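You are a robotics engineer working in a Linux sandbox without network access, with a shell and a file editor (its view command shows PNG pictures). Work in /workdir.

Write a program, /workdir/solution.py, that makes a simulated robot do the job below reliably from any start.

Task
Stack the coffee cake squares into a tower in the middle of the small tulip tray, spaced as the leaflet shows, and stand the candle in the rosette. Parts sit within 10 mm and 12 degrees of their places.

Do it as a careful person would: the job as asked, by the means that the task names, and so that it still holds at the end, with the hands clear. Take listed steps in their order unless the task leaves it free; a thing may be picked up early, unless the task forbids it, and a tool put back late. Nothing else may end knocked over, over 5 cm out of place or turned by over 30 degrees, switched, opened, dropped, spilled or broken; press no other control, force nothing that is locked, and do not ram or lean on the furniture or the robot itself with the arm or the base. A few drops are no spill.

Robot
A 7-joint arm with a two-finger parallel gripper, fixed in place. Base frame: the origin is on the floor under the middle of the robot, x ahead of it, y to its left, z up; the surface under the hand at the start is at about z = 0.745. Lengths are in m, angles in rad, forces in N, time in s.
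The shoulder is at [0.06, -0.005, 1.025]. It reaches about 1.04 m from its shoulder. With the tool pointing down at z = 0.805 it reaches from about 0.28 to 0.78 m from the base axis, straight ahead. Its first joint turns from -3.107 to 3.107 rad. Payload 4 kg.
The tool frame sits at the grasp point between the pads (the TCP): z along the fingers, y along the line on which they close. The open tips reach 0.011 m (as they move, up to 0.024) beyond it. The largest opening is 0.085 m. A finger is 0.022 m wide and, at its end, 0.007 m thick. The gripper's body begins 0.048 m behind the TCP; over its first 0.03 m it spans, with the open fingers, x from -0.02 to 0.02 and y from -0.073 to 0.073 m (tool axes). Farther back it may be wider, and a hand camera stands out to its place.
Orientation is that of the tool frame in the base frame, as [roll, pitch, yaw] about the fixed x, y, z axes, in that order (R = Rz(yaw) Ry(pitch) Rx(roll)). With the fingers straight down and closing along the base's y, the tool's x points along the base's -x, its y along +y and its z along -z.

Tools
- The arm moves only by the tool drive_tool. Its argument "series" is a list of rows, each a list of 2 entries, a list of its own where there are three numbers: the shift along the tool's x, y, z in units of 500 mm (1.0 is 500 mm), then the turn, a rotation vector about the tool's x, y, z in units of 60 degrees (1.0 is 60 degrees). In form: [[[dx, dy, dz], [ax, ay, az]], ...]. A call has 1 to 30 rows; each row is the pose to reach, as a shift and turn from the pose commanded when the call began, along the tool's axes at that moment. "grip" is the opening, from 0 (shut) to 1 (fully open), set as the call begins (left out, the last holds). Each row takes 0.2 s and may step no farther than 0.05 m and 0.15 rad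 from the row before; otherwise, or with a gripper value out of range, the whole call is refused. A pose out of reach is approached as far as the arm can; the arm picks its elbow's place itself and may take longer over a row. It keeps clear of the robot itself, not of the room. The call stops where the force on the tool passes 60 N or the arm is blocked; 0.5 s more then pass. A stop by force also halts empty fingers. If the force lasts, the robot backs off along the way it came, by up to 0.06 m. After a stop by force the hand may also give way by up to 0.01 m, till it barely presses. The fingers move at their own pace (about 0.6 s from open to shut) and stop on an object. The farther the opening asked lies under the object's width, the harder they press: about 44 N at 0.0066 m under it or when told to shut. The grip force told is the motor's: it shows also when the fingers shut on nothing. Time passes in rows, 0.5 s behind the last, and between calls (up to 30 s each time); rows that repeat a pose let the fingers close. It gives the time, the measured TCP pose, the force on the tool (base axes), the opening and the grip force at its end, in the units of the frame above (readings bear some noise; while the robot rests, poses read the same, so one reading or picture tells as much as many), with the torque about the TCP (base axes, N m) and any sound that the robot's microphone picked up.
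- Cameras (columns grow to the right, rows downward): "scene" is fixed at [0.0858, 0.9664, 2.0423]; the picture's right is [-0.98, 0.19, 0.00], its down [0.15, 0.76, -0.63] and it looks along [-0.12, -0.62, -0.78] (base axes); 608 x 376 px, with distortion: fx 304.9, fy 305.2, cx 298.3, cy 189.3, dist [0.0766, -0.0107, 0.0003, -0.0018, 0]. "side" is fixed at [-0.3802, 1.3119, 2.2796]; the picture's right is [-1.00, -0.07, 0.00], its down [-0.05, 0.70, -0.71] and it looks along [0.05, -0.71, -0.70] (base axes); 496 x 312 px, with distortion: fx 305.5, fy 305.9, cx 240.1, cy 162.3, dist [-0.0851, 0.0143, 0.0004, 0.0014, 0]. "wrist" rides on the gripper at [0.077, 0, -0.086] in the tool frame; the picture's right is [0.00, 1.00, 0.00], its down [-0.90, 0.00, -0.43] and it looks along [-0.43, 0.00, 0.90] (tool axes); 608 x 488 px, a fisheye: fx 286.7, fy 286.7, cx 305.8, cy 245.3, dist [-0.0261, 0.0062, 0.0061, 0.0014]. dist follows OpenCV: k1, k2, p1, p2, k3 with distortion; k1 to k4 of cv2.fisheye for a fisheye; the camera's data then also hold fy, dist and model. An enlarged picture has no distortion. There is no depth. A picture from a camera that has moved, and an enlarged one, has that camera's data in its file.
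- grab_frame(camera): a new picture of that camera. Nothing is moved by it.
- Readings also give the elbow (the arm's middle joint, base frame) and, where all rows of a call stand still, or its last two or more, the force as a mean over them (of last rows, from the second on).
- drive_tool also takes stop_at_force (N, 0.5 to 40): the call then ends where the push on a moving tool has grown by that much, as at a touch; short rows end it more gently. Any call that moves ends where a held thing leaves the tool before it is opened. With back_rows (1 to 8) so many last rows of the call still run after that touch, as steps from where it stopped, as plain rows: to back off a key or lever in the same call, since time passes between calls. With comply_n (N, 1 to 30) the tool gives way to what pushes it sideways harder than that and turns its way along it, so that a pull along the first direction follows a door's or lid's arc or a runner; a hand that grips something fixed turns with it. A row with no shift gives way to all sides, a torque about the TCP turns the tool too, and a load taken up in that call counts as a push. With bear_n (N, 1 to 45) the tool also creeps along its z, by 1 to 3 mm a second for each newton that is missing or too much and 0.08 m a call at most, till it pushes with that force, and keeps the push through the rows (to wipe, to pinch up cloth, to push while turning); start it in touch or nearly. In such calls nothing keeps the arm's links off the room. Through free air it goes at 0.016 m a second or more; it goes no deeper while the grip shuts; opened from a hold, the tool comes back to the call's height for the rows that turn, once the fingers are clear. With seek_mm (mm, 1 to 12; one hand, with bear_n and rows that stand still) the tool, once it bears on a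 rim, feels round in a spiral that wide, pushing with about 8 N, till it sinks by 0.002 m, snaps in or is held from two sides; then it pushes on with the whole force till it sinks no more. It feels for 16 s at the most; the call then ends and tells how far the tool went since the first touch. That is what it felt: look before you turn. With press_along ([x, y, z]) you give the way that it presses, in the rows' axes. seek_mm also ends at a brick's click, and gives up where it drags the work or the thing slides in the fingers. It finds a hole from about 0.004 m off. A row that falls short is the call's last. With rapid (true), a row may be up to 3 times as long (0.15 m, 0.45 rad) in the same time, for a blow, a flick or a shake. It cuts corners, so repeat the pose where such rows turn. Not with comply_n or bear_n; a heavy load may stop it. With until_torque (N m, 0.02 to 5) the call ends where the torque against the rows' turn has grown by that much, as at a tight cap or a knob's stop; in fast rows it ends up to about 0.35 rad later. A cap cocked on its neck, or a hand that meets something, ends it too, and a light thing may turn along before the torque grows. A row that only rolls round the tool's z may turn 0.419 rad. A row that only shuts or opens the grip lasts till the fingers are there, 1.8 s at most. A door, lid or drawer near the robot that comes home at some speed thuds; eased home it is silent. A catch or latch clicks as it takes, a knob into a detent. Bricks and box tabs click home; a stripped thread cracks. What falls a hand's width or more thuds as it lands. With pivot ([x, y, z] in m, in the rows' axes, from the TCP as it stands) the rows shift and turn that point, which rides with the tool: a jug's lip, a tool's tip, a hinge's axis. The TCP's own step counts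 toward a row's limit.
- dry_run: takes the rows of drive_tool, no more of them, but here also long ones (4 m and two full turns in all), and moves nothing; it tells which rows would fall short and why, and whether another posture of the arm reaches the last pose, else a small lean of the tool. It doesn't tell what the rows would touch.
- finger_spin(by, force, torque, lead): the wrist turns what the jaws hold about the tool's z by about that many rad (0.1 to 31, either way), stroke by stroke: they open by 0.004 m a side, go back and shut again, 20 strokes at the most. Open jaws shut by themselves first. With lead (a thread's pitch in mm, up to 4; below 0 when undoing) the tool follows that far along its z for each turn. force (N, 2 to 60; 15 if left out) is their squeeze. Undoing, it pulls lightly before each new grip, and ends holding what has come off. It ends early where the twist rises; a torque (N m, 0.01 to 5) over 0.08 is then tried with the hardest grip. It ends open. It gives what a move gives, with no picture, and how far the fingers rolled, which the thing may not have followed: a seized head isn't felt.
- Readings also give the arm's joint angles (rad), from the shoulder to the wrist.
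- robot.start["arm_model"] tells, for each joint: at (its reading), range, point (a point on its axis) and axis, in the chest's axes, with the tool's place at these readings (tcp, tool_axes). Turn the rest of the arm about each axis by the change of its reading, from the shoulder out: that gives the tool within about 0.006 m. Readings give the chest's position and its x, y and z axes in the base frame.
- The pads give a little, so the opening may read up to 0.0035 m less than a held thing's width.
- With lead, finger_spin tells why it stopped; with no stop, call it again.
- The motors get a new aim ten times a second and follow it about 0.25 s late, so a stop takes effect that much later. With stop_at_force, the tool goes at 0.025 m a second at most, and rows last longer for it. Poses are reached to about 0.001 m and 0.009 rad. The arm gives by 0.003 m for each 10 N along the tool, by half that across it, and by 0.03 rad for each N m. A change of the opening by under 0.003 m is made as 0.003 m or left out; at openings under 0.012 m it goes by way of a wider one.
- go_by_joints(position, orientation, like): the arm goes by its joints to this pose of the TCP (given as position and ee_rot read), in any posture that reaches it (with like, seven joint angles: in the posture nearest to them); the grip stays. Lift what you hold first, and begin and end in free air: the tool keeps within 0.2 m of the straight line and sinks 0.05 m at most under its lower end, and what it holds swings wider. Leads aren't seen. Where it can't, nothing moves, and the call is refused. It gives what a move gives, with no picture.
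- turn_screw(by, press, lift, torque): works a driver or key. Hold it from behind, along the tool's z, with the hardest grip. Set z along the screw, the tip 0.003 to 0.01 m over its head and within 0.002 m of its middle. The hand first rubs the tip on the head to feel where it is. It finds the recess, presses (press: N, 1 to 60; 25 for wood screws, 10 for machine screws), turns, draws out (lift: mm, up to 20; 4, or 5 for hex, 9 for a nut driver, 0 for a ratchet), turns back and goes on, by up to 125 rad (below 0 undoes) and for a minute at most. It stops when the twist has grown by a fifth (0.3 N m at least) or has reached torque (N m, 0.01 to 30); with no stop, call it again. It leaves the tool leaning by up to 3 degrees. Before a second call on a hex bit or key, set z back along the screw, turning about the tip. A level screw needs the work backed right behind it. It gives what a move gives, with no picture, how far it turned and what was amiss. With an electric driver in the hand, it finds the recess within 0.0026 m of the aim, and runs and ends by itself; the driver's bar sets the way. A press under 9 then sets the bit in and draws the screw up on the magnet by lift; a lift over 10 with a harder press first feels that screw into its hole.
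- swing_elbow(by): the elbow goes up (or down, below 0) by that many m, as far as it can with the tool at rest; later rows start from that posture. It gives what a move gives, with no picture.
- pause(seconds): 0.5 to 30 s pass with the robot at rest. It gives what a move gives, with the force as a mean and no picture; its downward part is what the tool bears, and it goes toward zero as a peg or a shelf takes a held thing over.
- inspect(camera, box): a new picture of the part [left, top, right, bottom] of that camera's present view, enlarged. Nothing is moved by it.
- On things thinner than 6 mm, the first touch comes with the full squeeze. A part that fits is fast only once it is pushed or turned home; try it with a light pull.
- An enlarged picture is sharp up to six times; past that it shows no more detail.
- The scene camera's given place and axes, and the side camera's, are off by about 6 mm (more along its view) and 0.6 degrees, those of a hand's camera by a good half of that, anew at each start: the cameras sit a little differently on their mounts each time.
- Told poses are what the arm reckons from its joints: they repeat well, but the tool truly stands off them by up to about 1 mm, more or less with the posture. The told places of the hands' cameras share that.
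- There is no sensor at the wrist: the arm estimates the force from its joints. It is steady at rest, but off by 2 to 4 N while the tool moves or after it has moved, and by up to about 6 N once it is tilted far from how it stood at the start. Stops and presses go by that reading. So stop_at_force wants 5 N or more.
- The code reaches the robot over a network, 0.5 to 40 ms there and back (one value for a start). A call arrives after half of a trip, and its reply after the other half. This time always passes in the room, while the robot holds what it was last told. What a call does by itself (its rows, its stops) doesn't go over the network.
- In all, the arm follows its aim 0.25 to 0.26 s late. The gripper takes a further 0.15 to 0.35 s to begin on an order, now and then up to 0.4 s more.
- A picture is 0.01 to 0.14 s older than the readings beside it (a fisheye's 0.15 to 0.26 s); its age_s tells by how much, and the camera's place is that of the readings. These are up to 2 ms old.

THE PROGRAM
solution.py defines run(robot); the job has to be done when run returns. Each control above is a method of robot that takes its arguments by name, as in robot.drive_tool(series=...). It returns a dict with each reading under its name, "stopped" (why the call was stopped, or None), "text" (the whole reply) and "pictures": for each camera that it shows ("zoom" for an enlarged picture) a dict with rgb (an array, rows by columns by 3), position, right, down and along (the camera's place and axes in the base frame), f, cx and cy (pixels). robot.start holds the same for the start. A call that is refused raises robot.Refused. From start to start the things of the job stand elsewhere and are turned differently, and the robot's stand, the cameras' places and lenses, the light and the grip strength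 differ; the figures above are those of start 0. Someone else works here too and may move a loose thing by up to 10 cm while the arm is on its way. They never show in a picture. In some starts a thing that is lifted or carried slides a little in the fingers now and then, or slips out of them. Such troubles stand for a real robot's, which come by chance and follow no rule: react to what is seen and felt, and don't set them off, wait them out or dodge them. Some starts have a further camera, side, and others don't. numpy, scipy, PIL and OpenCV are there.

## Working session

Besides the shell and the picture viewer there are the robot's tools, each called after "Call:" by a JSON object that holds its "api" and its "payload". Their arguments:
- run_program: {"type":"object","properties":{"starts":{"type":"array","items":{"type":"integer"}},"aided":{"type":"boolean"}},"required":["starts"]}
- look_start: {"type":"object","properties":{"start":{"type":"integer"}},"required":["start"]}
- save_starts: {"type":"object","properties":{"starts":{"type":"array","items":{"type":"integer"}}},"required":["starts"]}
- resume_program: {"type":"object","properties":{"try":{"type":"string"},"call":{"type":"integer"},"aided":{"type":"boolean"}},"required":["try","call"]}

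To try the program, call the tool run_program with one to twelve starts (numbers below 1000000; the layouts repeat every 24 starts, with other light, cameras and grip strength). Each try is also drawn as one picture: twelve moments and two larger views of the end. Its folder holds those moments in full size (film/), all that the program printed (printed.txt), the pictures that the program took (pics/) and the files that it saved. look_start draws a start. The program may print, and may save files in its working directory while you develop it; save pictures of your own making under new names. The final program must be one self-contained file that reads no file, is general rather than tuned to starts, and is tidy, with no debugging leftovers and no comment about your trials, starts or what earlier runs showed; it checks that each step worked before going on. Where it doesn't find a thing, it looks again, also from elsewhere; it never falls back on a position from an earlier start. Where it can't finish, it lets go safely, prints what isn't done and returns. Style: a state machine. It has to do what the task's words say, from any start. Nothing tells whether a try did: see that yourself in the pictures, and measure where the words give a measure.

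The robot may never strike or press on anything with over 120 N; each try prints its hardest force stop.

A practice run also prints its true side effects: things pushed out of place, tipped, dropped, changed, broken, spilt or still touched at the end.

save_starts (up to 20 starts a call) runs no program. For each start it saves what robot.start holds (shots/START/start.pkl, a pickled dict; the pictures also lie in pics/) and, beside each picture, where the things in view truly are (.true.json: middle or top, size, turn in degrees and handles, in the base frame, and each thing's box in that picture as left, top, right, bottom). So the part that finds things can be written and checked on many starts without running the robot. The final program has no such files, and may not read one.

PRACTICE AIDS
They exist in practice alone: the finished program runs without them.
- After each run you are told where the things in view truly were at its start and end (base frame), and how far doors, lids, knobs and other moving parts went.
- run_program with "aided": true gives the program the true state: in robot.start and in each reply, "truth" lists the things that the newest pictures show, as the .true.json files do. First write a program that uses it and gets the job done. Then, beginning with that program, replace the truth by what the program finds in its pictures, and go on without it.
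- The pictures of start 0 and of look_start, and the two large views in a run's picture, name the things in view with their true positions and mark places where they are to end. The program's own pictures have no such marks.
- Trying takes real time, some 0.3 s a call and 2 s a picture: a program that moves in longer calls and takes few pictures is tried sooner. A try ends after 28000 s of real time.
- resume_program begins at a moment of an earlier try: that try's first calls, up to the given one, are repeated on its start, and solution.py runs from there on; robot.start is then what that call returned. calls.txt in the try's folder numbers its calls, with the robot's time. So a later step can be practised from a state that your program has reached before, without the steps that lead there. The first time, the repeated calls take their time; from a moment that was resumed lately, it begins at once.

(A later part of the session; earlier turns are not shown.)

```bash
cd /workdir && cat src/a_things.py
```

```text
"""Builds the cake tower of the leaflet on the tulip tray and stands the candle in its rosette.

Everything is found with the wrist camera by fitting shape models to its pictures. The job runs as
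a state machine (class Job) that plans each move anew from what was last seen.
"""
from collections import Counter
from dataclasses import dataclass, replace
from functools import lru_cache
from itertools import product

import cv2
import numpy as np
from scipy.ndimage import maximum_filter
from scipy.spatial.transform import Rotation

UP = np.array([0.0, 0.0, 1.0])
TABLE_HEIGHT = 0.745
WORK_AREA = np.array([[0.28, -0.62], [0.84, 0.62]])
BACK_LIMIT, BACK_SLOPE = 0.778, 0.5     # the hand stays before this leaning plane, clear of the leaflet

CAKE_HALF = np.array([0.024, 0.024, 0.018])
ROSETTE_HALF = np.array([0.013, 0.013, 0.007])
KINDS = ("chocolate", "white", "coffee", "rosette")

# Heights along the candle from the point where it is gripped, and its radii.
SPIKE_TIP, COLLAR_FOOT, COLLAR_TOP, SHOULDER, WAX_TOP, WICK_TOP = -0.053, -0.035, -0.0315, 0.0235, 0.0275, 0.034
SPIKE_RADIUS, WAX_RADIUS, COLLAR_RADIUS, HOLDER_RADIUS = 0.002, 0.005, 0.007, 0.014
CANDLE_SEAT = 0.07      # from the rosette square's centre up to that point of the seated candle

TRAY_HALF = np.array([0.1665, 0.113])
TRAY_FLOOR, TRAY_SIDE, TRAY_END, TRAY_RAMP = 0.004, 0.0138, 0.033, 0.127

# The leaflet's places in building order: kind, offsets in pitches along the tray's axes, layer.
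PITCH = 0.064
PLACES = ([("chocolate", 0, 0, 0)]
          + [("chocolate", i, j, 0) for i, j in product((1, -1), repeat=2)]
          + [("white", i, j, 0) for i, j in ((1, 0), (-1, 0), (0, 1), (0, -1))]
          + [("coffee", i, j, 1) for i, j in product((0.5, -0.5), repeat=2)]
          + [("rosette", 0, 0, 2), ("candle", 0, 0, 3)])
NEEDED = Counter(kind for kind, *_ in PLACES)


# ---------------------------------------------------------------- shapes

def unit(vector):
    return vector / (np.linalg.norm(vector, axis=-1, keepdims=True) + 1e-15)


def wrap(angle, period=2 * np.pi):
    return (angle + period / 2) % period - period / 2


def ramp(value, zero, one):
    return np.clip((value - zero) / (one - zero), 0, 1)


def band(value, rise, full, fall, zero):
    return ramp(value, rise, full) * ramp(value, zero, fall)


def turn(vector):
    return Rotation.from_rotvec(vector).as_matrix()


@dataclass(frozen=True, eq=False)
class Frame:
    """A place and three axes (the columns of `axes`)."""
    centre: np.ndarray
    axes: np.ndarray

    def out(self, points):
        return np.asarray(points) @ self.axes.T + self.centre

    def local(self, points):
        return (np.asarray(points) - self.centre) @ self.axes

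    def shifted(self, shift):
        return replace(self, centre=self.centre + shift)

    def nudged(self, step, axes=np.eye(3)):
        """Shifted by step[:3] and turned about its centre by step[3:6], both along `axes`."""
        return replace(self, centre=self.centre + axes @ step[:3], axes=turn(axes @ step[3:6]) @ self.axes)

    def carried(self, before, after):
        """Where it ends if it rides with a frame that goes from `before` to `after`."""
        return replace(self, centre=after.out(before.local(self.centre)),
                       axes=after.axes @ before.axes.T @ self.axes)

    @property
    def yaw(self):
        return np.arctan2(self.axes[1, 0], self.axes[0, 0])

    @property
    def tilt(self):
        return np.arccos(np.clip(self.axes[2, 2], -1, 1))


@dataclass(frozen=True, eq=False)
class Box(Frame):
    half: np.ndarray

    @property
    def boxes(self):
        return [self]

    @property
    def height(self):
        """From its centre to its highest or lowest corner."""
        return np.abs(self.axes[2]) @ self.half

    def entry(self, origin, rays):
        """How far along each ray the box begins; infinite where the ray misses it."""
        start, along = self.local(origin), rays @ self.axes + 1e-9
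        low, high = (-self.half - start) / along, (self.half - start) / along
        near, far = np.minimum(low, high).max(-1), np.maximum(low, high).min(-1)
        return np.where((near < far) & (far > 0), near, np.inf)

    def distance(self, points):
        """Signed distance of points from the box, negative inside."""
        beyond = np.abs(self.local(points)) - self.half
        return np.linalg.norm(np.maximum(beyond, 0), axis=-1) + np.minimum(beyond.max(-1), 0)

    def column(self):
        """The upright box that holds this one and all the space below it."""
        x, y, _ = self.axes[:, np.abs(self.axes[2]).argmin()]
        axes = turn(UP * np.arctan2(y, x))
        return Box(self.centre - UP, axes, np.abs(axes.T @ self.axes) @ self.half + UP)

    def skin(self, spacing):
        """Points all over its faces."""
        lines = [np.linspace(-h, h, int(np.ceil(2 * h / spacing)) + 1) for h in self.half]
        grid = np.stack(np.meshgrid(*lines), -1).reshape(-1, 3)
        return self.out(grid[np.isclose(np.abs(grid), self.half).any(1)])


def cake_faces():
    """Normal and corners (anticlockwise from outside) of the icing, the foot and the four sides, and
    points on the strip of icing that tops each side. The corners are where the rounded edges appear to be."""
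    half, foot, icing, top = 0.0235, -0.0164, 0.0152, 0.0183
    square = half * np.array([[1, -1, 0], [1, 1, 0], [-1, 1, 0], [-1, -1, 0]])
    side = square[[0, 1, 1, 0]] + np.outer([foot, foot, icing, icing], UP)
    strip = np.linspace([half, -0.75 * half, (icing + top) / 2], [half, 0.75 * half, (icing + top) / 2], 8)
    quarters = [turn(UP * k * np.pi / 2) for k in range(4)]
    normals = [UP, -UP] + [quarter[:, 0] for quarter in quarters]
    corners = [square + UP * top, square[::-1] + UP * foot] + [side @ quarter.T for quarter in quarters]
    return np.array(normals), np.array(corners), np.array([strip @ quarter.T for quarter in quarters])


FACE_NORMALS, FACE_CORNERS, ICING_STRIPS = cake_faces()
FACE_MIDDLES = FACE_CORNERS.mean(1)
FACE_SAMPLES = FACE_MIDDLES[:, None] + 0.78 * (
    np.concatenate([FACE_CORNERS, (FACE_CORNERS + np.roll(FACE_CORNERS, 1, 1)) / 2], 1) - FACE_MIDDLES[:, None])
PATCHES, PATCH_NORMALS = np.vstack([FACE_SAMPLES, ICING_STRIPS]), np.vstack([FACE_NORMALS, FACE_NORMALS[2:]])
PATCH_ICED = np.array([True] + [False] * 5 + [True] * 4)
EDGE_WAYS = np.roll(FACE_CORNERS, -1, 1) - FACE_CORNERS
EDGE_POINTS = FACE_CORNERS[:, :, None] + EDGE_WAYS[:, :, None] * np.linspace(0.12, 0.88, 8)[:, None]
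EDGE_NEIGHBOURS = (np.cross(EDGE_WAYS, FACE_NORMALS[:, None]) @ FACE_NORMALS.T).argmax(-1)


@dataclass(frozen=True, eq=False)
class Cake(Frame):
    """A cake square; its z axis leaves through the icing. `scale` is its shape under a grip."""
    kind: str
    scale: tuple = (1, 1, 1)

    def pinched(self, way, opening):
        dent = max(0, 1 - opening / (2 * CAKE_HALF[0]))
        return replace(self, scale=tuple(1 - dent * np.abs(way @ self.axes)))

    @property
    def body(self):
        return Box(self.centre, self.axes, CAKE_HALF)

    @property
    def boxes(self):
        rosette = Box(self.out(UP * (CAKE_HALF[2] + ROSETTE_HALF[2])), self.axes, ROSETTE_HALF)
        return [self.body, rosette] if self.kind == "rosette" else [self.body]

    def outline(self, eye):
        """Edge points, their directions, whether `eye` sees them, and the sign of the step outward."""
        facing = (unit(self.local(eye) - FACE_MIDDLES) * FACE_NORMALS).sum(1)
        shown = (facing[:, None] > 0.03) & (facing[EDGE_NEIGHBOURS] < 0.03)
        shown[2:, 2] = (facing[2:] > 0.1) & (self.kind != "chocolate")
        sign = np.ones((6, 4))
        sign[0] = self.kind == "chocolate"
        count = EDGE_POINTS.shape[2]
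        return (self.out(EDGE_POINTS.reshape(-1, 3) * self.scale),
                np.repeat(EDGE_WAYS.reshape(-1, 3) @ self.axes.T, count, 0),
                np.repeat(shown, count), np.repeat(sign, count))


# The candle's round edges: height, radius, and the (outward, upward) normals of the two faces that meet there.
CANDLE_RINGS = np.array([[COLLAR_FOOT, COLLAR_RADIUS, 0, -1, 1, 0],
                         [COLLAR_TOP, COLLAR_RADIUS, 1, 0, 0, 1],
                         [COLLAR_TOP, WAX_RADIUS, 0, 1, 1, 0],
                         [SHOULDER, WAX_RADIUS, 1, 0, 0.8, 0.6],
                         [WAX_TOP, SPIKE_RADIUS, 0.8, 0.6, 0, 1]])
CANDLE_FLANKS = np.array([(height, WAX_RADIUS) for height in np.linspace(COLLAR_TOP + 0.004, SHOULDER - 0.002, 12)]
                         + [(height, SPIKE_RADIUS) for height in SPIKE_TIP + np.array([0.004, 0.007, 0.01])])


def spokes(angles):
    return np.stack([np.cos(angles), np.sin(angles), np.zeros_like(angles)], -1)


@dataclass(frozen=True, eq=False)
class Candle(Frame):
    """The candle; its z axis leaves through the wick."""
    kind = "candle"

    def pinched(self, way, opening):
        return self

    def part(self, low, high, radius):
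        return Box(self.out(UP * (low + high) / 2), self.axes, np.array([radius, radius, (high - low) / 2]))

    @property
    def body(self):
        return self.part(COLLAR_FOOT, WICK_TOP, WAX_RADIUS)

    @property
    def holder(self):
        return self.part(SPIKE_TIP, COLLAR_FOOT - 0.002, HOLDER_RADIUS)

    @property
    def boxes(self):
        return [self.body]

    def outline(self, eye):
        eye = self.local(eye)
        off_axis = np.hypot(*eye[:2]) + 1e-9
        heights, radii = np.tile(CANDLE_FLANKS, (2, 1)).T
        grazing = np.repeat([1, -1], len(CANDLE_FLANKS)) * np.arccos(np.minimum(radii / off_axis, 1))
        flanks = spokes(np.arctan2(eye[1], eye[0]) + grazing) * radii[:, None] + np.outer(heights, UP)
        outward = spokes(np.linspace(0, 2 * np.pi, 14, endpoint=False))
        height, radius, *normals = CANDLE_RINGS.T[..., None, None]
        rings = outward * radius + UP * height
        lower, upper = (((eye - rings) * (outward * across + UP * along)).sum(-1) > 0
                        for across, along in (normals[:2], normals[2:]))
        shown = lower != upper
        shown[1] &= outward @ eye > -0.6 * off_axis
        shown[2] = lower[2] & upper[2]
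        points = np.vstack([flanks, rings.reshape(-1, 3)])
        ways = np.vstack([np.tile(UP, (len(flanks), 1)), np.tile(np.cross(UP, outward), (len(rings), 1))])
        return (self.out(points), ways @ self.axes.T,
                np.r_[np.full(len(flanks), off_axis > 3 * WAX_RADIUS), shown.ravel()], np.zeros(len(points)))


def name_of(thing):
    return thing.kind if thing.kind == "candle" else f"{thing.kind} square"


def tray_rim():
    """Points round the rim, anticlockwise from above, and the rim's direction at each."""
    def half_rim(lead):
        x = np.linspace(0.16, -0.16, 41) - lead
        y = np.linspace(0.105, -0.105, 27) - lead
        height = np.interp(np.abs(x), [TRAY_RAMP, TRAY_HALF[0]], [TRAY_SIDE, TRAY_END - 0.001])
        points = np.vstack([np.c_[x, np.full_like(x, TRAY_HALF[1]), height],
                            np.c_[np.full_like(y, -TRAY_HALF[0]), y, np.full_like(y, TRAY_END)]])
        return np.vstack([points, points * [-1, -1, 1]])
    return half_rim(0), unit(half_rim(0.001) - half_rim(0))


RIM_POINTS, RIM_WAYS = tray_rim()


class Tray(Frame):
    """The tray; its centre lies on the table and its x axis runs lengthwise."""

    def holds(self, thing):
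        return (np.abs(self.local(thing.centre)[:2]) < TRAY_HALF).all()

    @property
    def boxes(self):
        """The rim: low sides, and ends that rise in steps."""
        length, width = TRAY_HALF
        steps = np.linspace([TRAY_RAMP - 0.005, 2 * TRAY_FLOOR], [length - 0.008, TRAY_END], 6)
        spans = [(-length, width - 0.014, TRAY_SIDE)] + [(x, -width, top) for x, top in steps]
        return [Box(self.out(np.array([side * (length + x), side * (width + y), top]) / 2), self.axes,
                    np.array([length - x, width - y, top]) / 2) for x, y, top in spans for side in (1, -1)]

    def outline(self, eye):
        return (self.out(RIM_POINTS), RIM_WAYS @ self.axes.T, np.ones(len(RIM_POINTS), bool),
                -np.ones(len(RIM_POINTS)))


def finger_reach(opening):
    """How far the finger tips stand beyond the TCP."""
    return 0.0235 - 2.6 * (opening - 0.015) ** 2


def hand_boxes(tool, opening):
    """Pads, their backs, the knuckles, the gripper's body and the camera."""
    tip, y = finger_reach(opening), opening / 2
    finger = [(-0.011, 0.011, y, y + 0.007, tip - 0.038, tip),
              (-0.0075, 0.0075, y + 0.007, y + 0.0135, tip - 0.043, tip - 0.006),
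              (-0.0195, 0.0195, 0.8 * y + 0.004, y + 0.013, tip - 0.064, tip - 0.042),
              (-0.014, 0.014, y + 0.013, y + 0.032, tip - 0.068, tip - 0.046)]
    spans = finger + [(x0, x1, -y1, -y0, z0, z1) for x0, x1, y0, y1, z0, z1 in finger] + [
        (-0.02, 0.02, -0.073, 0.073, -0.1, -0.048),
        (-0.058, 0.04, -0.045, 0.045, -0.2, -0.085),
        (0.06, 0.1, -0.02, 0.02, -0.12, -0.075)]
    spans = np.reshape(spans, (-1, 3, 2))
    return [Box(tool.out(span.mean(1)), tool.axes, (span[:, 1] - span[:, 0]) / 2) for span in spans]
```

```bash
cd /workdir && cat src/b_vision.py
```

```text
# ---------------------------------------------------------------- pictures

SPONGE, TRAY_WHITE, CANDLE_BLUE = range(len(KINDS), len(KINDS) + 3)
FIELD_OF_VIEW = 1.0


def colour_classes(rgb, white):
    """How well each pixel suits each icing (in the order of KINDS), sponge, tray and candle."""
    smooth = cv2.GaussianBlur(rgb, (0, 0), 1.2)
    log = np.log(np.minimum(smooth / white, 255 / white.max()) + 4)
    red, yellow = log[..., 0] - log[..., 1], log[..., 1] - log[..., 2]
    warmth, orange, glare = red + yellow, red - 0.5 * yellow, ramp(smooth.max(2), 238, 250)
    rows, columns = red.shape
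    light = log[..., 0] - np.log(np.percentile(rgb[rows // 12:3 * rows // 5, columns // 6:-columns // 6], 75) + 4)
    return np.dstack([
        band(yellow - 0.55 * red, -0.16, -0.08, 0.06, 0.15) * ramp(red, -0.04, 0.04) * ramp(light, 0, -0.6),
        band(yellow + 0.07 * glare, 0, 0.05, 0.2, 0.27) * band(orange, -0.15, -0.09, 0.01, 0.05)
        * ramp(light + 3 * yellow, -0.8, -0.4),
        (0.4 * ramp(yellow, 0.17, 0.26) + 0.6 * ramp(yellow + 0.1 * glare, 0.39, 0.5))
        * ramp(orange + 0.2 * glare, -0.15, -0.08) * ramp(orange, 0.14, 0.07),
        band(red + 0.05 * glare, 0.07, 0.15, 0.5, 0.65) * band(yellow, -0.15, -0.08, 0.05, 0.12)
        * ramp(light, -1.3, -0.8),
        band(orange, 0.03, 0.1, 0.52, 0.67) * ramp(warmth, 0.35, 0.7)
        * ramp(light - 0.45 * band(orange, 0.07, 0.13, 0.26, 0.34), -0.1, -0.5),
        ramp(np.abs(warmth), 0.22, 0.12) * ramp(np.abs(red), 0.15, 0.09) * ramp(light, -1.3, -0.9),
        ramp(warmth, -0.15, -0.4) * ramp(yellow, -0.03, -0.1) * ramp(log[..., 2], 3.0, 3.4)])


def lens_radius(angle, distortion):
    """Distance from the picture's centre, in focal lengths, of a ray at `angle` from the axis."""
    if distortion is None:
        return np.tan(np.minimum(angle, 1.3))
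    square = angle * angle
    k1, k2, k3, k4 = distortion
    return angle * (1 + square * (k1 + square * (k2 + square * (k3 + square * k4))))


@lru_cache(maxsize=4)
def pixel_rays(shape, focal, middle, distortion):
    """The ray of every second pixel, in the camera's axes."""
    rows, columns = np.mgrid[:shape[0]:2, :shape[1]:2] + 0.5
    offset = np.dstack([columns - middle[0], rows - middle[1]]) / focal
    angles = np.linspace(0, 1.3, 400)
    angle = np.interp(np.linalg.norm(offset, axis=2), lens_radius(angles, distortion), angles)
    return np.dstack([unit(offset + 1e-9) * np.sin(angle)[..., None], np.cos(angle)])


class View:
    """One picture of the wrist camera; `mount` corrects its told place and axes, `white` its colour cast."""

    def __init__(self, picture, hand, mount, white):
        self.rgb = np.asarray(picture["rgb"], np.float32)[..., :3]
        self.focal, self.middle = float(picture["f"]), (float(picture["cx"]), float(picture["cy"]))
        fisheye = picture.get("model") == "fisheye"
        self.distortion = tuple(float(k) for k in picture["dist"]) if fisheye else None
        axes = Rotation.from_matrix(np.array([picture[name] for name in ("right", "down", "along")]).T).as_matrix()
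        self.told = Frame(np.array(picture["position"], float), axes)
        self.camera = self.told.nudged(mount, self.told.axes)
        self.classes = colour_classes(self.rgb, white)
        smooth = cv2.GaussianBlur(self.rgb, (0, 0), 0.9)
        level = cv2.GaussianBlur(self.rgb.mean(2), (0, 0), 6)[..., None] + 25
        self.slopes = [cv2.Sobel(smooth, cv2.CV_32F, *way, ksize=1) / level for way in ((1, 0), (0, 1))]
        rays = pixel_rays(self.rgb.shape[:2], self.focal, self.middle, self.distortion)
        self.rays = rays @ self.camera.axes.T
        self.free = np.where(rays[..., 2] > np.cos(FIELD_OF_VIEW), np.inf, 0)
        self.free[[0, -1]] = self.free[:, [0, -1]] = 0
        self.hide(hand)

    def hide(self, boxes):
        self.free = self.depth(boxes)

    def depth(self, boxes):
        """How far each ray gets before it meets the hand or one of the boxes."""
        depth = self.free.copy()
        for box in boxes:
            box = replace(box, half=box.half + 0.0015)
            way = box.centre - self.camera.centre
            spread = way @ way - box.half @ box.half
            near = self.rays @ way > (np.sqrt(spread) if spread > 0 else -np.inf)
            depth[near] = np.minimum(depth[near], box.entry(self.camera.centre, self.rays[near]))
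        return depth

    def project(self, points, camera=None):
        x, y, z = np.moveaxis((camera or self.camera).local(points).astype(np.float32), -1, 0)
        off_axis = np.sqrt(x * x + y * y) + 1e-9
        scale = self.focal * lens_radius(np.minimum(np.arctan2(off_axis, z), 1.5), self.distortion) / off_axis
        return np.stack([x * scale + self.middle[0], y * scale + self.middle[1]], -1)

    def lookup(self, points, depth):
        """Row and column of each point, and whether nothing hides it."""
        pixels = self.project(points) + 0.5
        row = np.clip(pixels[..., 1], 0, self.rgb.shape[0] - 1).astype(int)
        column = np.clip(pixels[..., 0], 0, self.rgb.shape[1] - 1).astype(int)
        way = points - self.camera.centre
        return row, column, np.einsum("...i,...i", way, way) < depth[row // 2, column // 2] ** 2

    def find_edges(self, pixels, normals, sign, reach):
        """Offset along each normal (pixels) of the best colour step within reach, and its strength."""
        steps = np.linspace(-1, 1, 41)
        spots = (pixels[:, None] + normals[:, None] * (reach[:, None] * steps)[..., None]).astype(np.float32)
        across = sum(cv2.remap(slope, spots[..., 0], spots[..., 1], cv2.INTER_CUBIC) * normals[:, axis, None, None]
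                     for axis, slope in enumerate(self.slopes))
        strength = np.linalg.norm(across, axis=2) * np.where(across.sum(2) * sign[:, None] < 0, 0.35, 1)
        peaks = np.zeros_like(strength)
        inner = strength[:, 1:-1]
        peaks[:, 1:-1] = inner * ((inner >= strength[:, :-2]) & (inner >= strength[:, 2:]))
        best = (np.sqrt(peaks) * (1 - 0.5 * steps ** 2)).argmax(1)
        return steps[best] * reach, peaks[np.arange(len(best)), best]


def sights_of(views, others=()):
    """Pairs each view with its depth picture of the other things."""
    boxes = [box for thing in others for box in thing.boxes]
    return [(view, view.depth(boxes)) for view in views]


@dataclass
class Fit:
    """A fitted thing, its steps from the guess, the share of its edges found, and their number."""
    thing: Frame
    step: np.ndarray
    support: float
    points: int


def fit_outline(make, sights, spread, reaches, camera=lambda step, view: view.camera):
    """Lays the outline of make(step) on the edges in the pictures; `spread` is each step's prior."""
    spread = np.asarray(spread, float)
    step, support, points = np.zeros(len(spread)), 0.0, 0
    for reach in reaches:
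        trials = [step] + list(step + 0.01 * np.diag(spread))
        things = [make(trial) for trial in trials]
        rows, misses, weights = [], [], []
        for view, depth in sights:
            eye = view.camera.centre
            spots, ways, shown, sign = things[0].outline(eye)
            shown = shown & view.lookup(spots, depth)[2]
            if not shown.any():
                continue
            pixels = np.array([view.project(thing.outline(eye)[0][shown], camera(trial, view))
                               for trial, thing in zip(trials, things)], float)
            ahead = view.project(spots[shown] + 0.002 * unit(ways[shown]), camera(step, view))
            normals = unit(ahead - pixels[0] + 1e-9) @ np.array([[0, 1], [-1, 0]])
            scale = view.focal / np.linalg.norm(spots[shown] - eye, axis=1)
            offset, strength = view.find_edges(pixels[0], normals, sign[shown], 1.5 + reach * scale)
            noise = 0.5 + 0.0004 * scale
            rows.append(((pixels[1:] - pixels[0]) * normals).sum(2).T / 0.01 / noise[:, None])
            misses.append(offset / noise)
            weights.append(ramp(strength, 0.03, 0.12))
        if not rows:
            return Fit(make(step), step, 0.0, 0)
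        rows, misses, weights = np.vstack(rows), np.concatenate(misses), np.concatenate(weights)
        change = np.zeros(len(step))
        for tolerance in np.geomspace(max(reach / 0.001, 1.2), 1.2, 6):
            trust = weights / (1 + ((misses - rows @ change) / tolerance) ** 2)
            change = np.linalg.solve((rows.T * trust) @ rows + np.eye(len(step)),
                                     rows.T @ (trust * misses) - step / spread)
        step = step + change * spread
        support, points = np.mean(weights * (np.abs(misses - rows @ change) < 1.5)), len(rows)
    return Fit(make(step), step, support, points)


# ---------------------------------------------------------------- finding the tray

def grid_over(area, spacing, height):
    x, y = (np.arange(low, high + spacing / 2, spacing) for low, high in np.transpose(area))
    return np.stack(np.meshgrid(x, y, [height], indexing="ij"), -1)[:, :, 0]


def fit_tray(tray, sights, spread=(0.01, 0.01, 0.1), reaches=(0.008, 0.004, 0.002)):
    return fit_outline(lambda s: tray.nudged(np.array([s[0], s[1], 0, 0, 0, s[2]])), sights, spread, reaches)


def search_tray(sights, table):
    """The best fit of a rim that is white within and not white without."""
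    spacing = 0.004
    ground = grid_over(WORK_AREA + [[-0.2], [0.2]], spacing, table + (TRAY_SIDE + TRAY_END) / 2)
    white = np.zeros(ground.shape[:2], np.float32)
    for view, depth in sights:
        row, column, seen = view.lookup(ground, depth)
        white += seen * (view.classes[row, column, TRAY_WHITE] - 0.5)
    around = grid_over([[-0.224] * 2, [0.224] * 2], spacing, 0)
    yaws, scores = np.radians(np.arange(-90, 90, 3)), []
    for yaw in yaws:
        beyond = (np.abs(around @ turn(UP * yaw))[..., :2] - TRAY_HALF).max(-1)
        kernel = -np.sign(beyond) * (np.abs(beyond) < 0.016)
        scores.append(cv2.filter2D(white, -1, kernel.astype(np.float32), borderType=cv2.BORDER_CONSTANT))
    k, i, j = np.unravel_index(np.argmax(scores), np.shape(scores))
    return fit_tray(Tray(np.r_[ground[i, j, :2], table], turn(UP * yaws[k])), sights)


def calibrate(tray, views):
    """Fits the tray's place (steps 0 to 3) and the camera's mounting (steps 4 to 9) together."""
    return fit_outline(lambda s: tray.nudged(np.array([s[0], s[1], s[2], 0, 0, s[3]])), sights_of(views),
                       [0.02, 0.02, 0.0003, 0.1] + [0.002] * 3 + [0.004] * 3, (0.014, 0.01, 0.006, 0.003, 0.002),
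                       lambda s, view: view.told.nudged(s[4:], view.told.axes))


def colour_cast(tray, views):
    """The colour that the camera gives to the tray's plain white, where that is not overexposed."""
    floor = tray.out(grid_over(np.outer([-0.9, 0.9], TRAY_HALF), 0.004, TRAY_FLOOR))
    colours = [np.ones((10, 3))]
    for view in views:
        smooth = cv2.GaussianBlur(view.rgb, (0, 0), 1.2)
        pale = (smooth.min(2) > 0.7 * smooth.max(2)) & (smooth.max(2) < 248)
        plain = cv2.erode(pale.astype(np.uint8), np.ones((5, 5))) > 0
        row, column, seen = view.lookup(floor, view.free)
        colours.append(smooth[row, column][seen & plain[row, column]])
    colours = np.vstack(colours)
    return np.median(colours / colours.mean(1, keepdims=True), axis=0).astype(np.float32)


# ---------------------------------------------------------------- finding cakes and the candle

# How far a pose may be off, along and about three axes.
AT_REST = np.array([0.003, 0.003, 0.001, 0.01, 0.01, 0.06])
FLAT = np.array([0.003, 0.003, 0.003, 0.002, 0.002, 0.06])
ANY_TILT = np.array([0.003, 0.003, 0.003, 0.06, 0.06, 0.06])
ROUGHLY = np.array([0.005, 0.005, 0.002, 0.01, 0.01, 0.12])
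TUMBLED = np.array([0.006, 0.006, 0.006, 0.2, 0.2, 0.2])
IN_HAND = np.array([0.002, 0.001, 0.004, 0.015, 0.06, 0.03])
SLID = np.array([0.005, 0.001, 0.008, 0.02, 0.25, 0.03])


def cake_colours(centres, axes, sights):
    """How well cakes at these poses show sponge together with each icing, and sponge alone.

    Icing shows its colour where it faces up, so on a tumbled cake its strip counts for more than its face."""
    turned = np.broadcast_to(np.swapaxes(axes, -1, -2), (len(centres), 3, 3))
    middles, normals = centres[:, None] + PATCHES.mean(1) @ turned, PATCH_NORMALS @ turned
    worth = np.c_[ramp(normals[:, 0, 2], -0.3, 0.6), np.ones((len(centres), 5)),
                  0.3 * ramp(normals[:, 6:, 2], 0.4, 0.8)]
    in_sight, matches = np.zeros(worth.shape), np.zeros(worth.shape + (SPONGE + 1,))
    for view, depth in sights:
        way = view.camera.centre - middles
        distance = np.linalg.norm(way, axis=2)
        weight = worth * np.clip((way * normals).sum(2) / distance - 0.15, 0, 0.5) * 0.3 / np.maximum(distance, 0.15)
        pose, patch = np.nonzero(weight)
        row, column, seen = view.lookup(centres[pose, None] + PATCHES[patch] @ turned[pose], depth)
        share = seen * weight[pose, patch, None] / seen.shape[1]
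        in_sight[pose, patch] += share.sum(1)
        matches[pose, patch] += np.einsum("psk,ps->pk", view.classes[row, column, :SPONGE + 1], share)
    sponge, sides = matches[:, ~PATCH_ICED, SPONGE:].sum(1), in_sight[:, ~PATCH_ICED, None].sum(1)
    icing, tops = matches[:, PATCH_ICED, :SPONGE].sum(1), in_sight[:, PATCH_ICED, None].sum(1)
    iced = ramp((icing + 0.04) / (tops + 0.1), 0, 0.4)
    return (2 * sponge + icing) / (2 * sides + tops + 0.1) * (0.5 + 0.5 * iced), sponge / (sides + 0.05)


def candle_colours(centres, axes, sights):
    """How well candles at these poses show as a blue stripe."""
    upward = axes[..., None, :, 2]
    spine = centres[:, None] + np.linspace(COLLAR_TOP + 0.003, SHOULDER, 9)[:, None] * upward
    blue, in_sight = np.zeros(len(centres)), np.zeros(len(centres))
    for view, depth in sights:
        aside = 1.9 * WAX_RADIUS * unit(np.cross(spine - view.camera.centre, upward) + 1e-9)
        row, column, seen = view.lookup(np.stack([spine, spine + aside, spine - aside]), depth)
        middle, left, right = view.classes[row, column, CANDLE_BLUE]
        blue += (seen[0] * (middle - (left + right) / 2)).mean(1)
        in_sight += seen[0].mean(1)
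    return blue / (in_sight + 0.1)


def colour_scores(thing, centres, axes, sights):
    """For each kind that such a thing may be, how well it shows its colours at these poses."""
    if thing.kind == "candle":
        return {"candle": candle_colours(centres, axes, sights)}
    return dict(zip(KINDS, cake_colours(centres, axes, sights)[0].T))


def climb(thing, sights, spread, axes=np.eye(3), rounds=6):
    """The pose near this one whose colours suit best, by sampling ever more narrowly."""
    random = np.random.default_rng(0)
    mean, spread = np.zeros(6), np.array(spread, float)
    for _ in range(rounds):
        steps = mean + spread * random.standard_normal((250, 6))
        scores = colour_scores(thing, thing.centre + steps[:, :3] @ axes.T,
                               turn(steps[:, 3:] @ axes.T) @ thing.axes, sights)[thing.kind]
        best = steps[np.argsort(scores)[-25:]]
        mean, spread = best.mean(0), 0.25 * spread + 0.85 * best.std(0)
    return thing.nudged(mean, axes)


@dataclass
class Sighting:
    """A cake or the candle with the evidence for it."""
    thing: Frame
    colours: dict
    support: float
    points: int

    @property
    def colour(self):
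        return self.colours[self.thing.kind]

    @property
    def merit(self):
        return self.colour + self.support if self.points >= 12 else 0.0

    @property
    def sure(self):
        outlined = self.support > 0.9 and self.points >= 36
        return (self.merit > 1.05 and self.support > 0.62 and (self.colour > 0.25 or outlined)
                and self.colour > max(self.colours.values()) - 0.2)


def sight(thing, sights, spread, axes=np.eye(3)):
    """Fits the thing to the pictures, from a pose that is right to a few millimetres."""
    fit = fit_outline(lambda step: thing.nudged(step, axes), sights, spread, (0.004, 0.0025, 0.0015))
    scores = colour_scores(thing, fit.thing.centre[None], fit.thing.axes, sights)
    return Sighting(fit.thing, {kind: score[0] for kind, score in scores.items()}, fit.support, fit.points)


def best_of(sightings):
    return max(sightings, key=lambda sighting: sighting.merit)


def sight_near(thing, sights, spread, axes=np.eye(3), span=(0, 1)):
    """Like sight, but where the fit is poor it also starts from around, along the axes in `span`."""
    sighting = sight(thing, sights, spread, axes)
    if sighting.support > 0.75:
        return sighting
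    starts = [thing.shifted(axes[:, span] @ step) for step in product((-0.006, 0, 0.006), repeat=2) if any(step)]
    best = best_of([sighting] + [sight(start, sights, spread, axes) for start in starts])
    return sighting if sighting.sure and sighting.merit > best.merit - 0.12 else best


def sight_resting(thing, sights):
    """Fits a thing that lies somewhere; a cake that lies nearly flat on a face is taken to lie flat."""
    sighting = sight_near(thing, sights, ANY_TILT)
    faces = np.vstack([sighting.thing.axes.T, -sighting.thing.axes.T])
    top = faces[faces[:, 2].argmax()]
    if thing.kind == "candle" or top[2] < np.cos(0.25):
        return sighting
    flat = sight_near(sighting.thing.nudged(np.r_[0, 0, 0, np.cross(top, UP)]), sights, FLAT)
    return flat if flat.merit > sighting.merit - 0.08 else sighting


def overlap(thing, others):
    """How deep the thing would stand in the others."""
    inner = np.vstack([thing.body.skin(0.012), thing.centre])
    return max([-box.distance(inner).min() for other in others for box in other.boxes], default=-1)


def tipped(tips, ways):
    """Upright, and tipped by each of the angles in so many ways."""
    level_axes = spokes(np.linspace(0, 2 * np.pi, ways, endpoint=False))
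    return [np.eye(3)] + [turn(tip * axis) for tip in tips for axis in level_axes]


QUARTER_TURN = turn(np.outer(np.radians(np.arange(0, 90, 15)), UP))
CAKE_POSTURES = tipped((0.7, np.pi / 2, 2.4), 4) + [turn([np.pi, 0, 0])]
CANDLE_POSTURES = tipped((0.7, np.pi / 2), 16)


def cake_seeds(sights, area, feet, postures, kinds, others):
    """For each posture, the poses of a coarse grid that stand out by their colours, best first."""
    columns = [KINDS.index(kind) for kind in kinds]
    ground = np.array([grid_over(area, 0.009, foot) for foot in feet])
    middles = ground + UP * CAKE_HALF[2]
    vacant, borne = np.ones(ground.shape[:3], bool), ground[..., 2] == feet[0]
    for box in (box for thing in others for box in thing.boxes):
        vacant &= box.distance(middles) > 0.012
        borne |= box.distance(ground) < 0.025
    likely = vacant & borne
    likely[likely] = cake_colours(middles[likely], np.eye(3), sights)[1][:, 0] > 0.12
    for posture in postures:
        attitudes, centres = QUARTER_TURN @ posture, ground + UP * Box(UP, posture, CAKE_HALF).height
        scores = np.zeros(likely.shape + (len(attitudes), len(kinds)))
        for k, axes in enumerate(attitudes):
            colours, sponge = cake_colours(centres[likely], axes, sights)
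            scores[likely, k] = colours[:, columns] * ramp(sponge, 0, 0.4)
        best, seeds = scores.max((3, 4)), []
        peaks = zip(*np.nonzero((best == maximum_filter(best, (1, 5, 5))) & (best > 0.35)))
        for peak in sorted(peaks, key=lambda peak: -best[peak]):
            k, kind = np.unravel_index(scores[peak].argmax(), scores.shape[3:])
            seeds.append(Cake(centres[peak], attitudes[k], kinds[kind]))
        yield seeds


def rests(cake, table, others):
    """Whether it lies on the table, a board, the tray or other cakes, as a picture of a cake would not."""
    foot = cake.centre[2] - cake.body.height - table
    return foot > -0.007 and (foot < 0.015 or overlap(cake.shifted(-0.005 * UP), others) > 0)


def find_cakes(views, area, table, known, missing, thorough):
    """The missing cakes that lie in the area: upright ones and, if thorough, stacked and tumbled ones."""
    found, missing = [], +Counter({kind: missing[kind] for kind in KINDS})
    levels = table + np.array([0.007, 0.042, 0.076])
    passes = [(levels[:1], CAKE_POSTURES[:1], ROUGHLY, 6), (levels, CAKE_POSTURES[:1], ROUGHLY, 6),
              (levels, CAKE_POSTURES, TUMBLED, 1)]
    for feet, postures, spread, extra in passes if thorough else passes[:1]:
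        if not missing:
            break
        sights = sights_of(views, known + found)
        rough = [sight(climb(seed, sights, spread), sights, ANY_TILT)
                 for seeds in cake_seeds(sights, area, feet, postures, list(missing), known + found)
                 for seed in seeds[:2 * sum(missing.values()) + extra]]
        for guess in sorted(rough, key=lambda sighting: -sighting.merit):
            if missing and guess.merit > 0.75 and overlap(guess.thing, known + found) < 0.008:
                cake = replace(guess.thing, kind=max(missing, key=guess.colours.get))
                sighting = sight_resting(cake, sights_of(views, known + found))
                clear = sighting.colour > 0.45 and (sighting.support > 0.78 or sighting.thing.tilt < 0.2)
                if sighting.sure and clear and rests(sighting.thing, table, known + found):
                    found.append(sighting.thing)
                    missing -= Counter([cake.kind])
    return found


def either_way(candle):
    """The candle and, unless it stands, the same stripe with the wick at the other end."""
    reverse = candle.nudged(np.array([0, 0, COLLAR_TOP + WAX_TOP, np.pi, 0, 0]), candle.axes)
    return [way for way in (candle, reverse) if way.tilt < 2.6]


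def find_candle(views, area, table, known):
    """The candle, standing or lying, as a list of one; empty if the pictures don't show it."""
    sights = sights_of(views, known)
    heights = table + np.array([0.007, 0.016, 0.03, 0.045, 0.06, 0.08, 0.1, 0.12, 0.14, 0.16])
    spots = np.vstack([grid_over(area, 0.005, height).reshape(-1, 3) for height in heights])
    blue, in_sight = np.zeros(len(spots)), np.full(len(spots), 0.5)
    for view, depth in sights:
        row, column, seen = view.lookup(spots, depth)
        blue += seen * view.classes[row, column, CANDLE_BLUE]
        in_sight += seen
    spots = spots[np.argsort(-blue / in_sight)[:3000]]
    scores = np.array([candle_colours(spots, axes, sights) for axes in CANDLE_POSTURES])
    sightings = []
    for _ in range(4):
        k, i = np.unravel_index(scores.argmax(), scores.shape)
        scores[:, np.linalg.norm(spots - spots[i], axis=1) < 0.02] = -1
        rough = climb(Candle(spots[i], CANDLE_POSTURES[k]), sights, TUMBLED)
        sightings += [sight(way, sights, ANY_TILT) for way in either_way(rough)]
    best = best_of(sightings)
    return [best.thing] if best.sure else []
```

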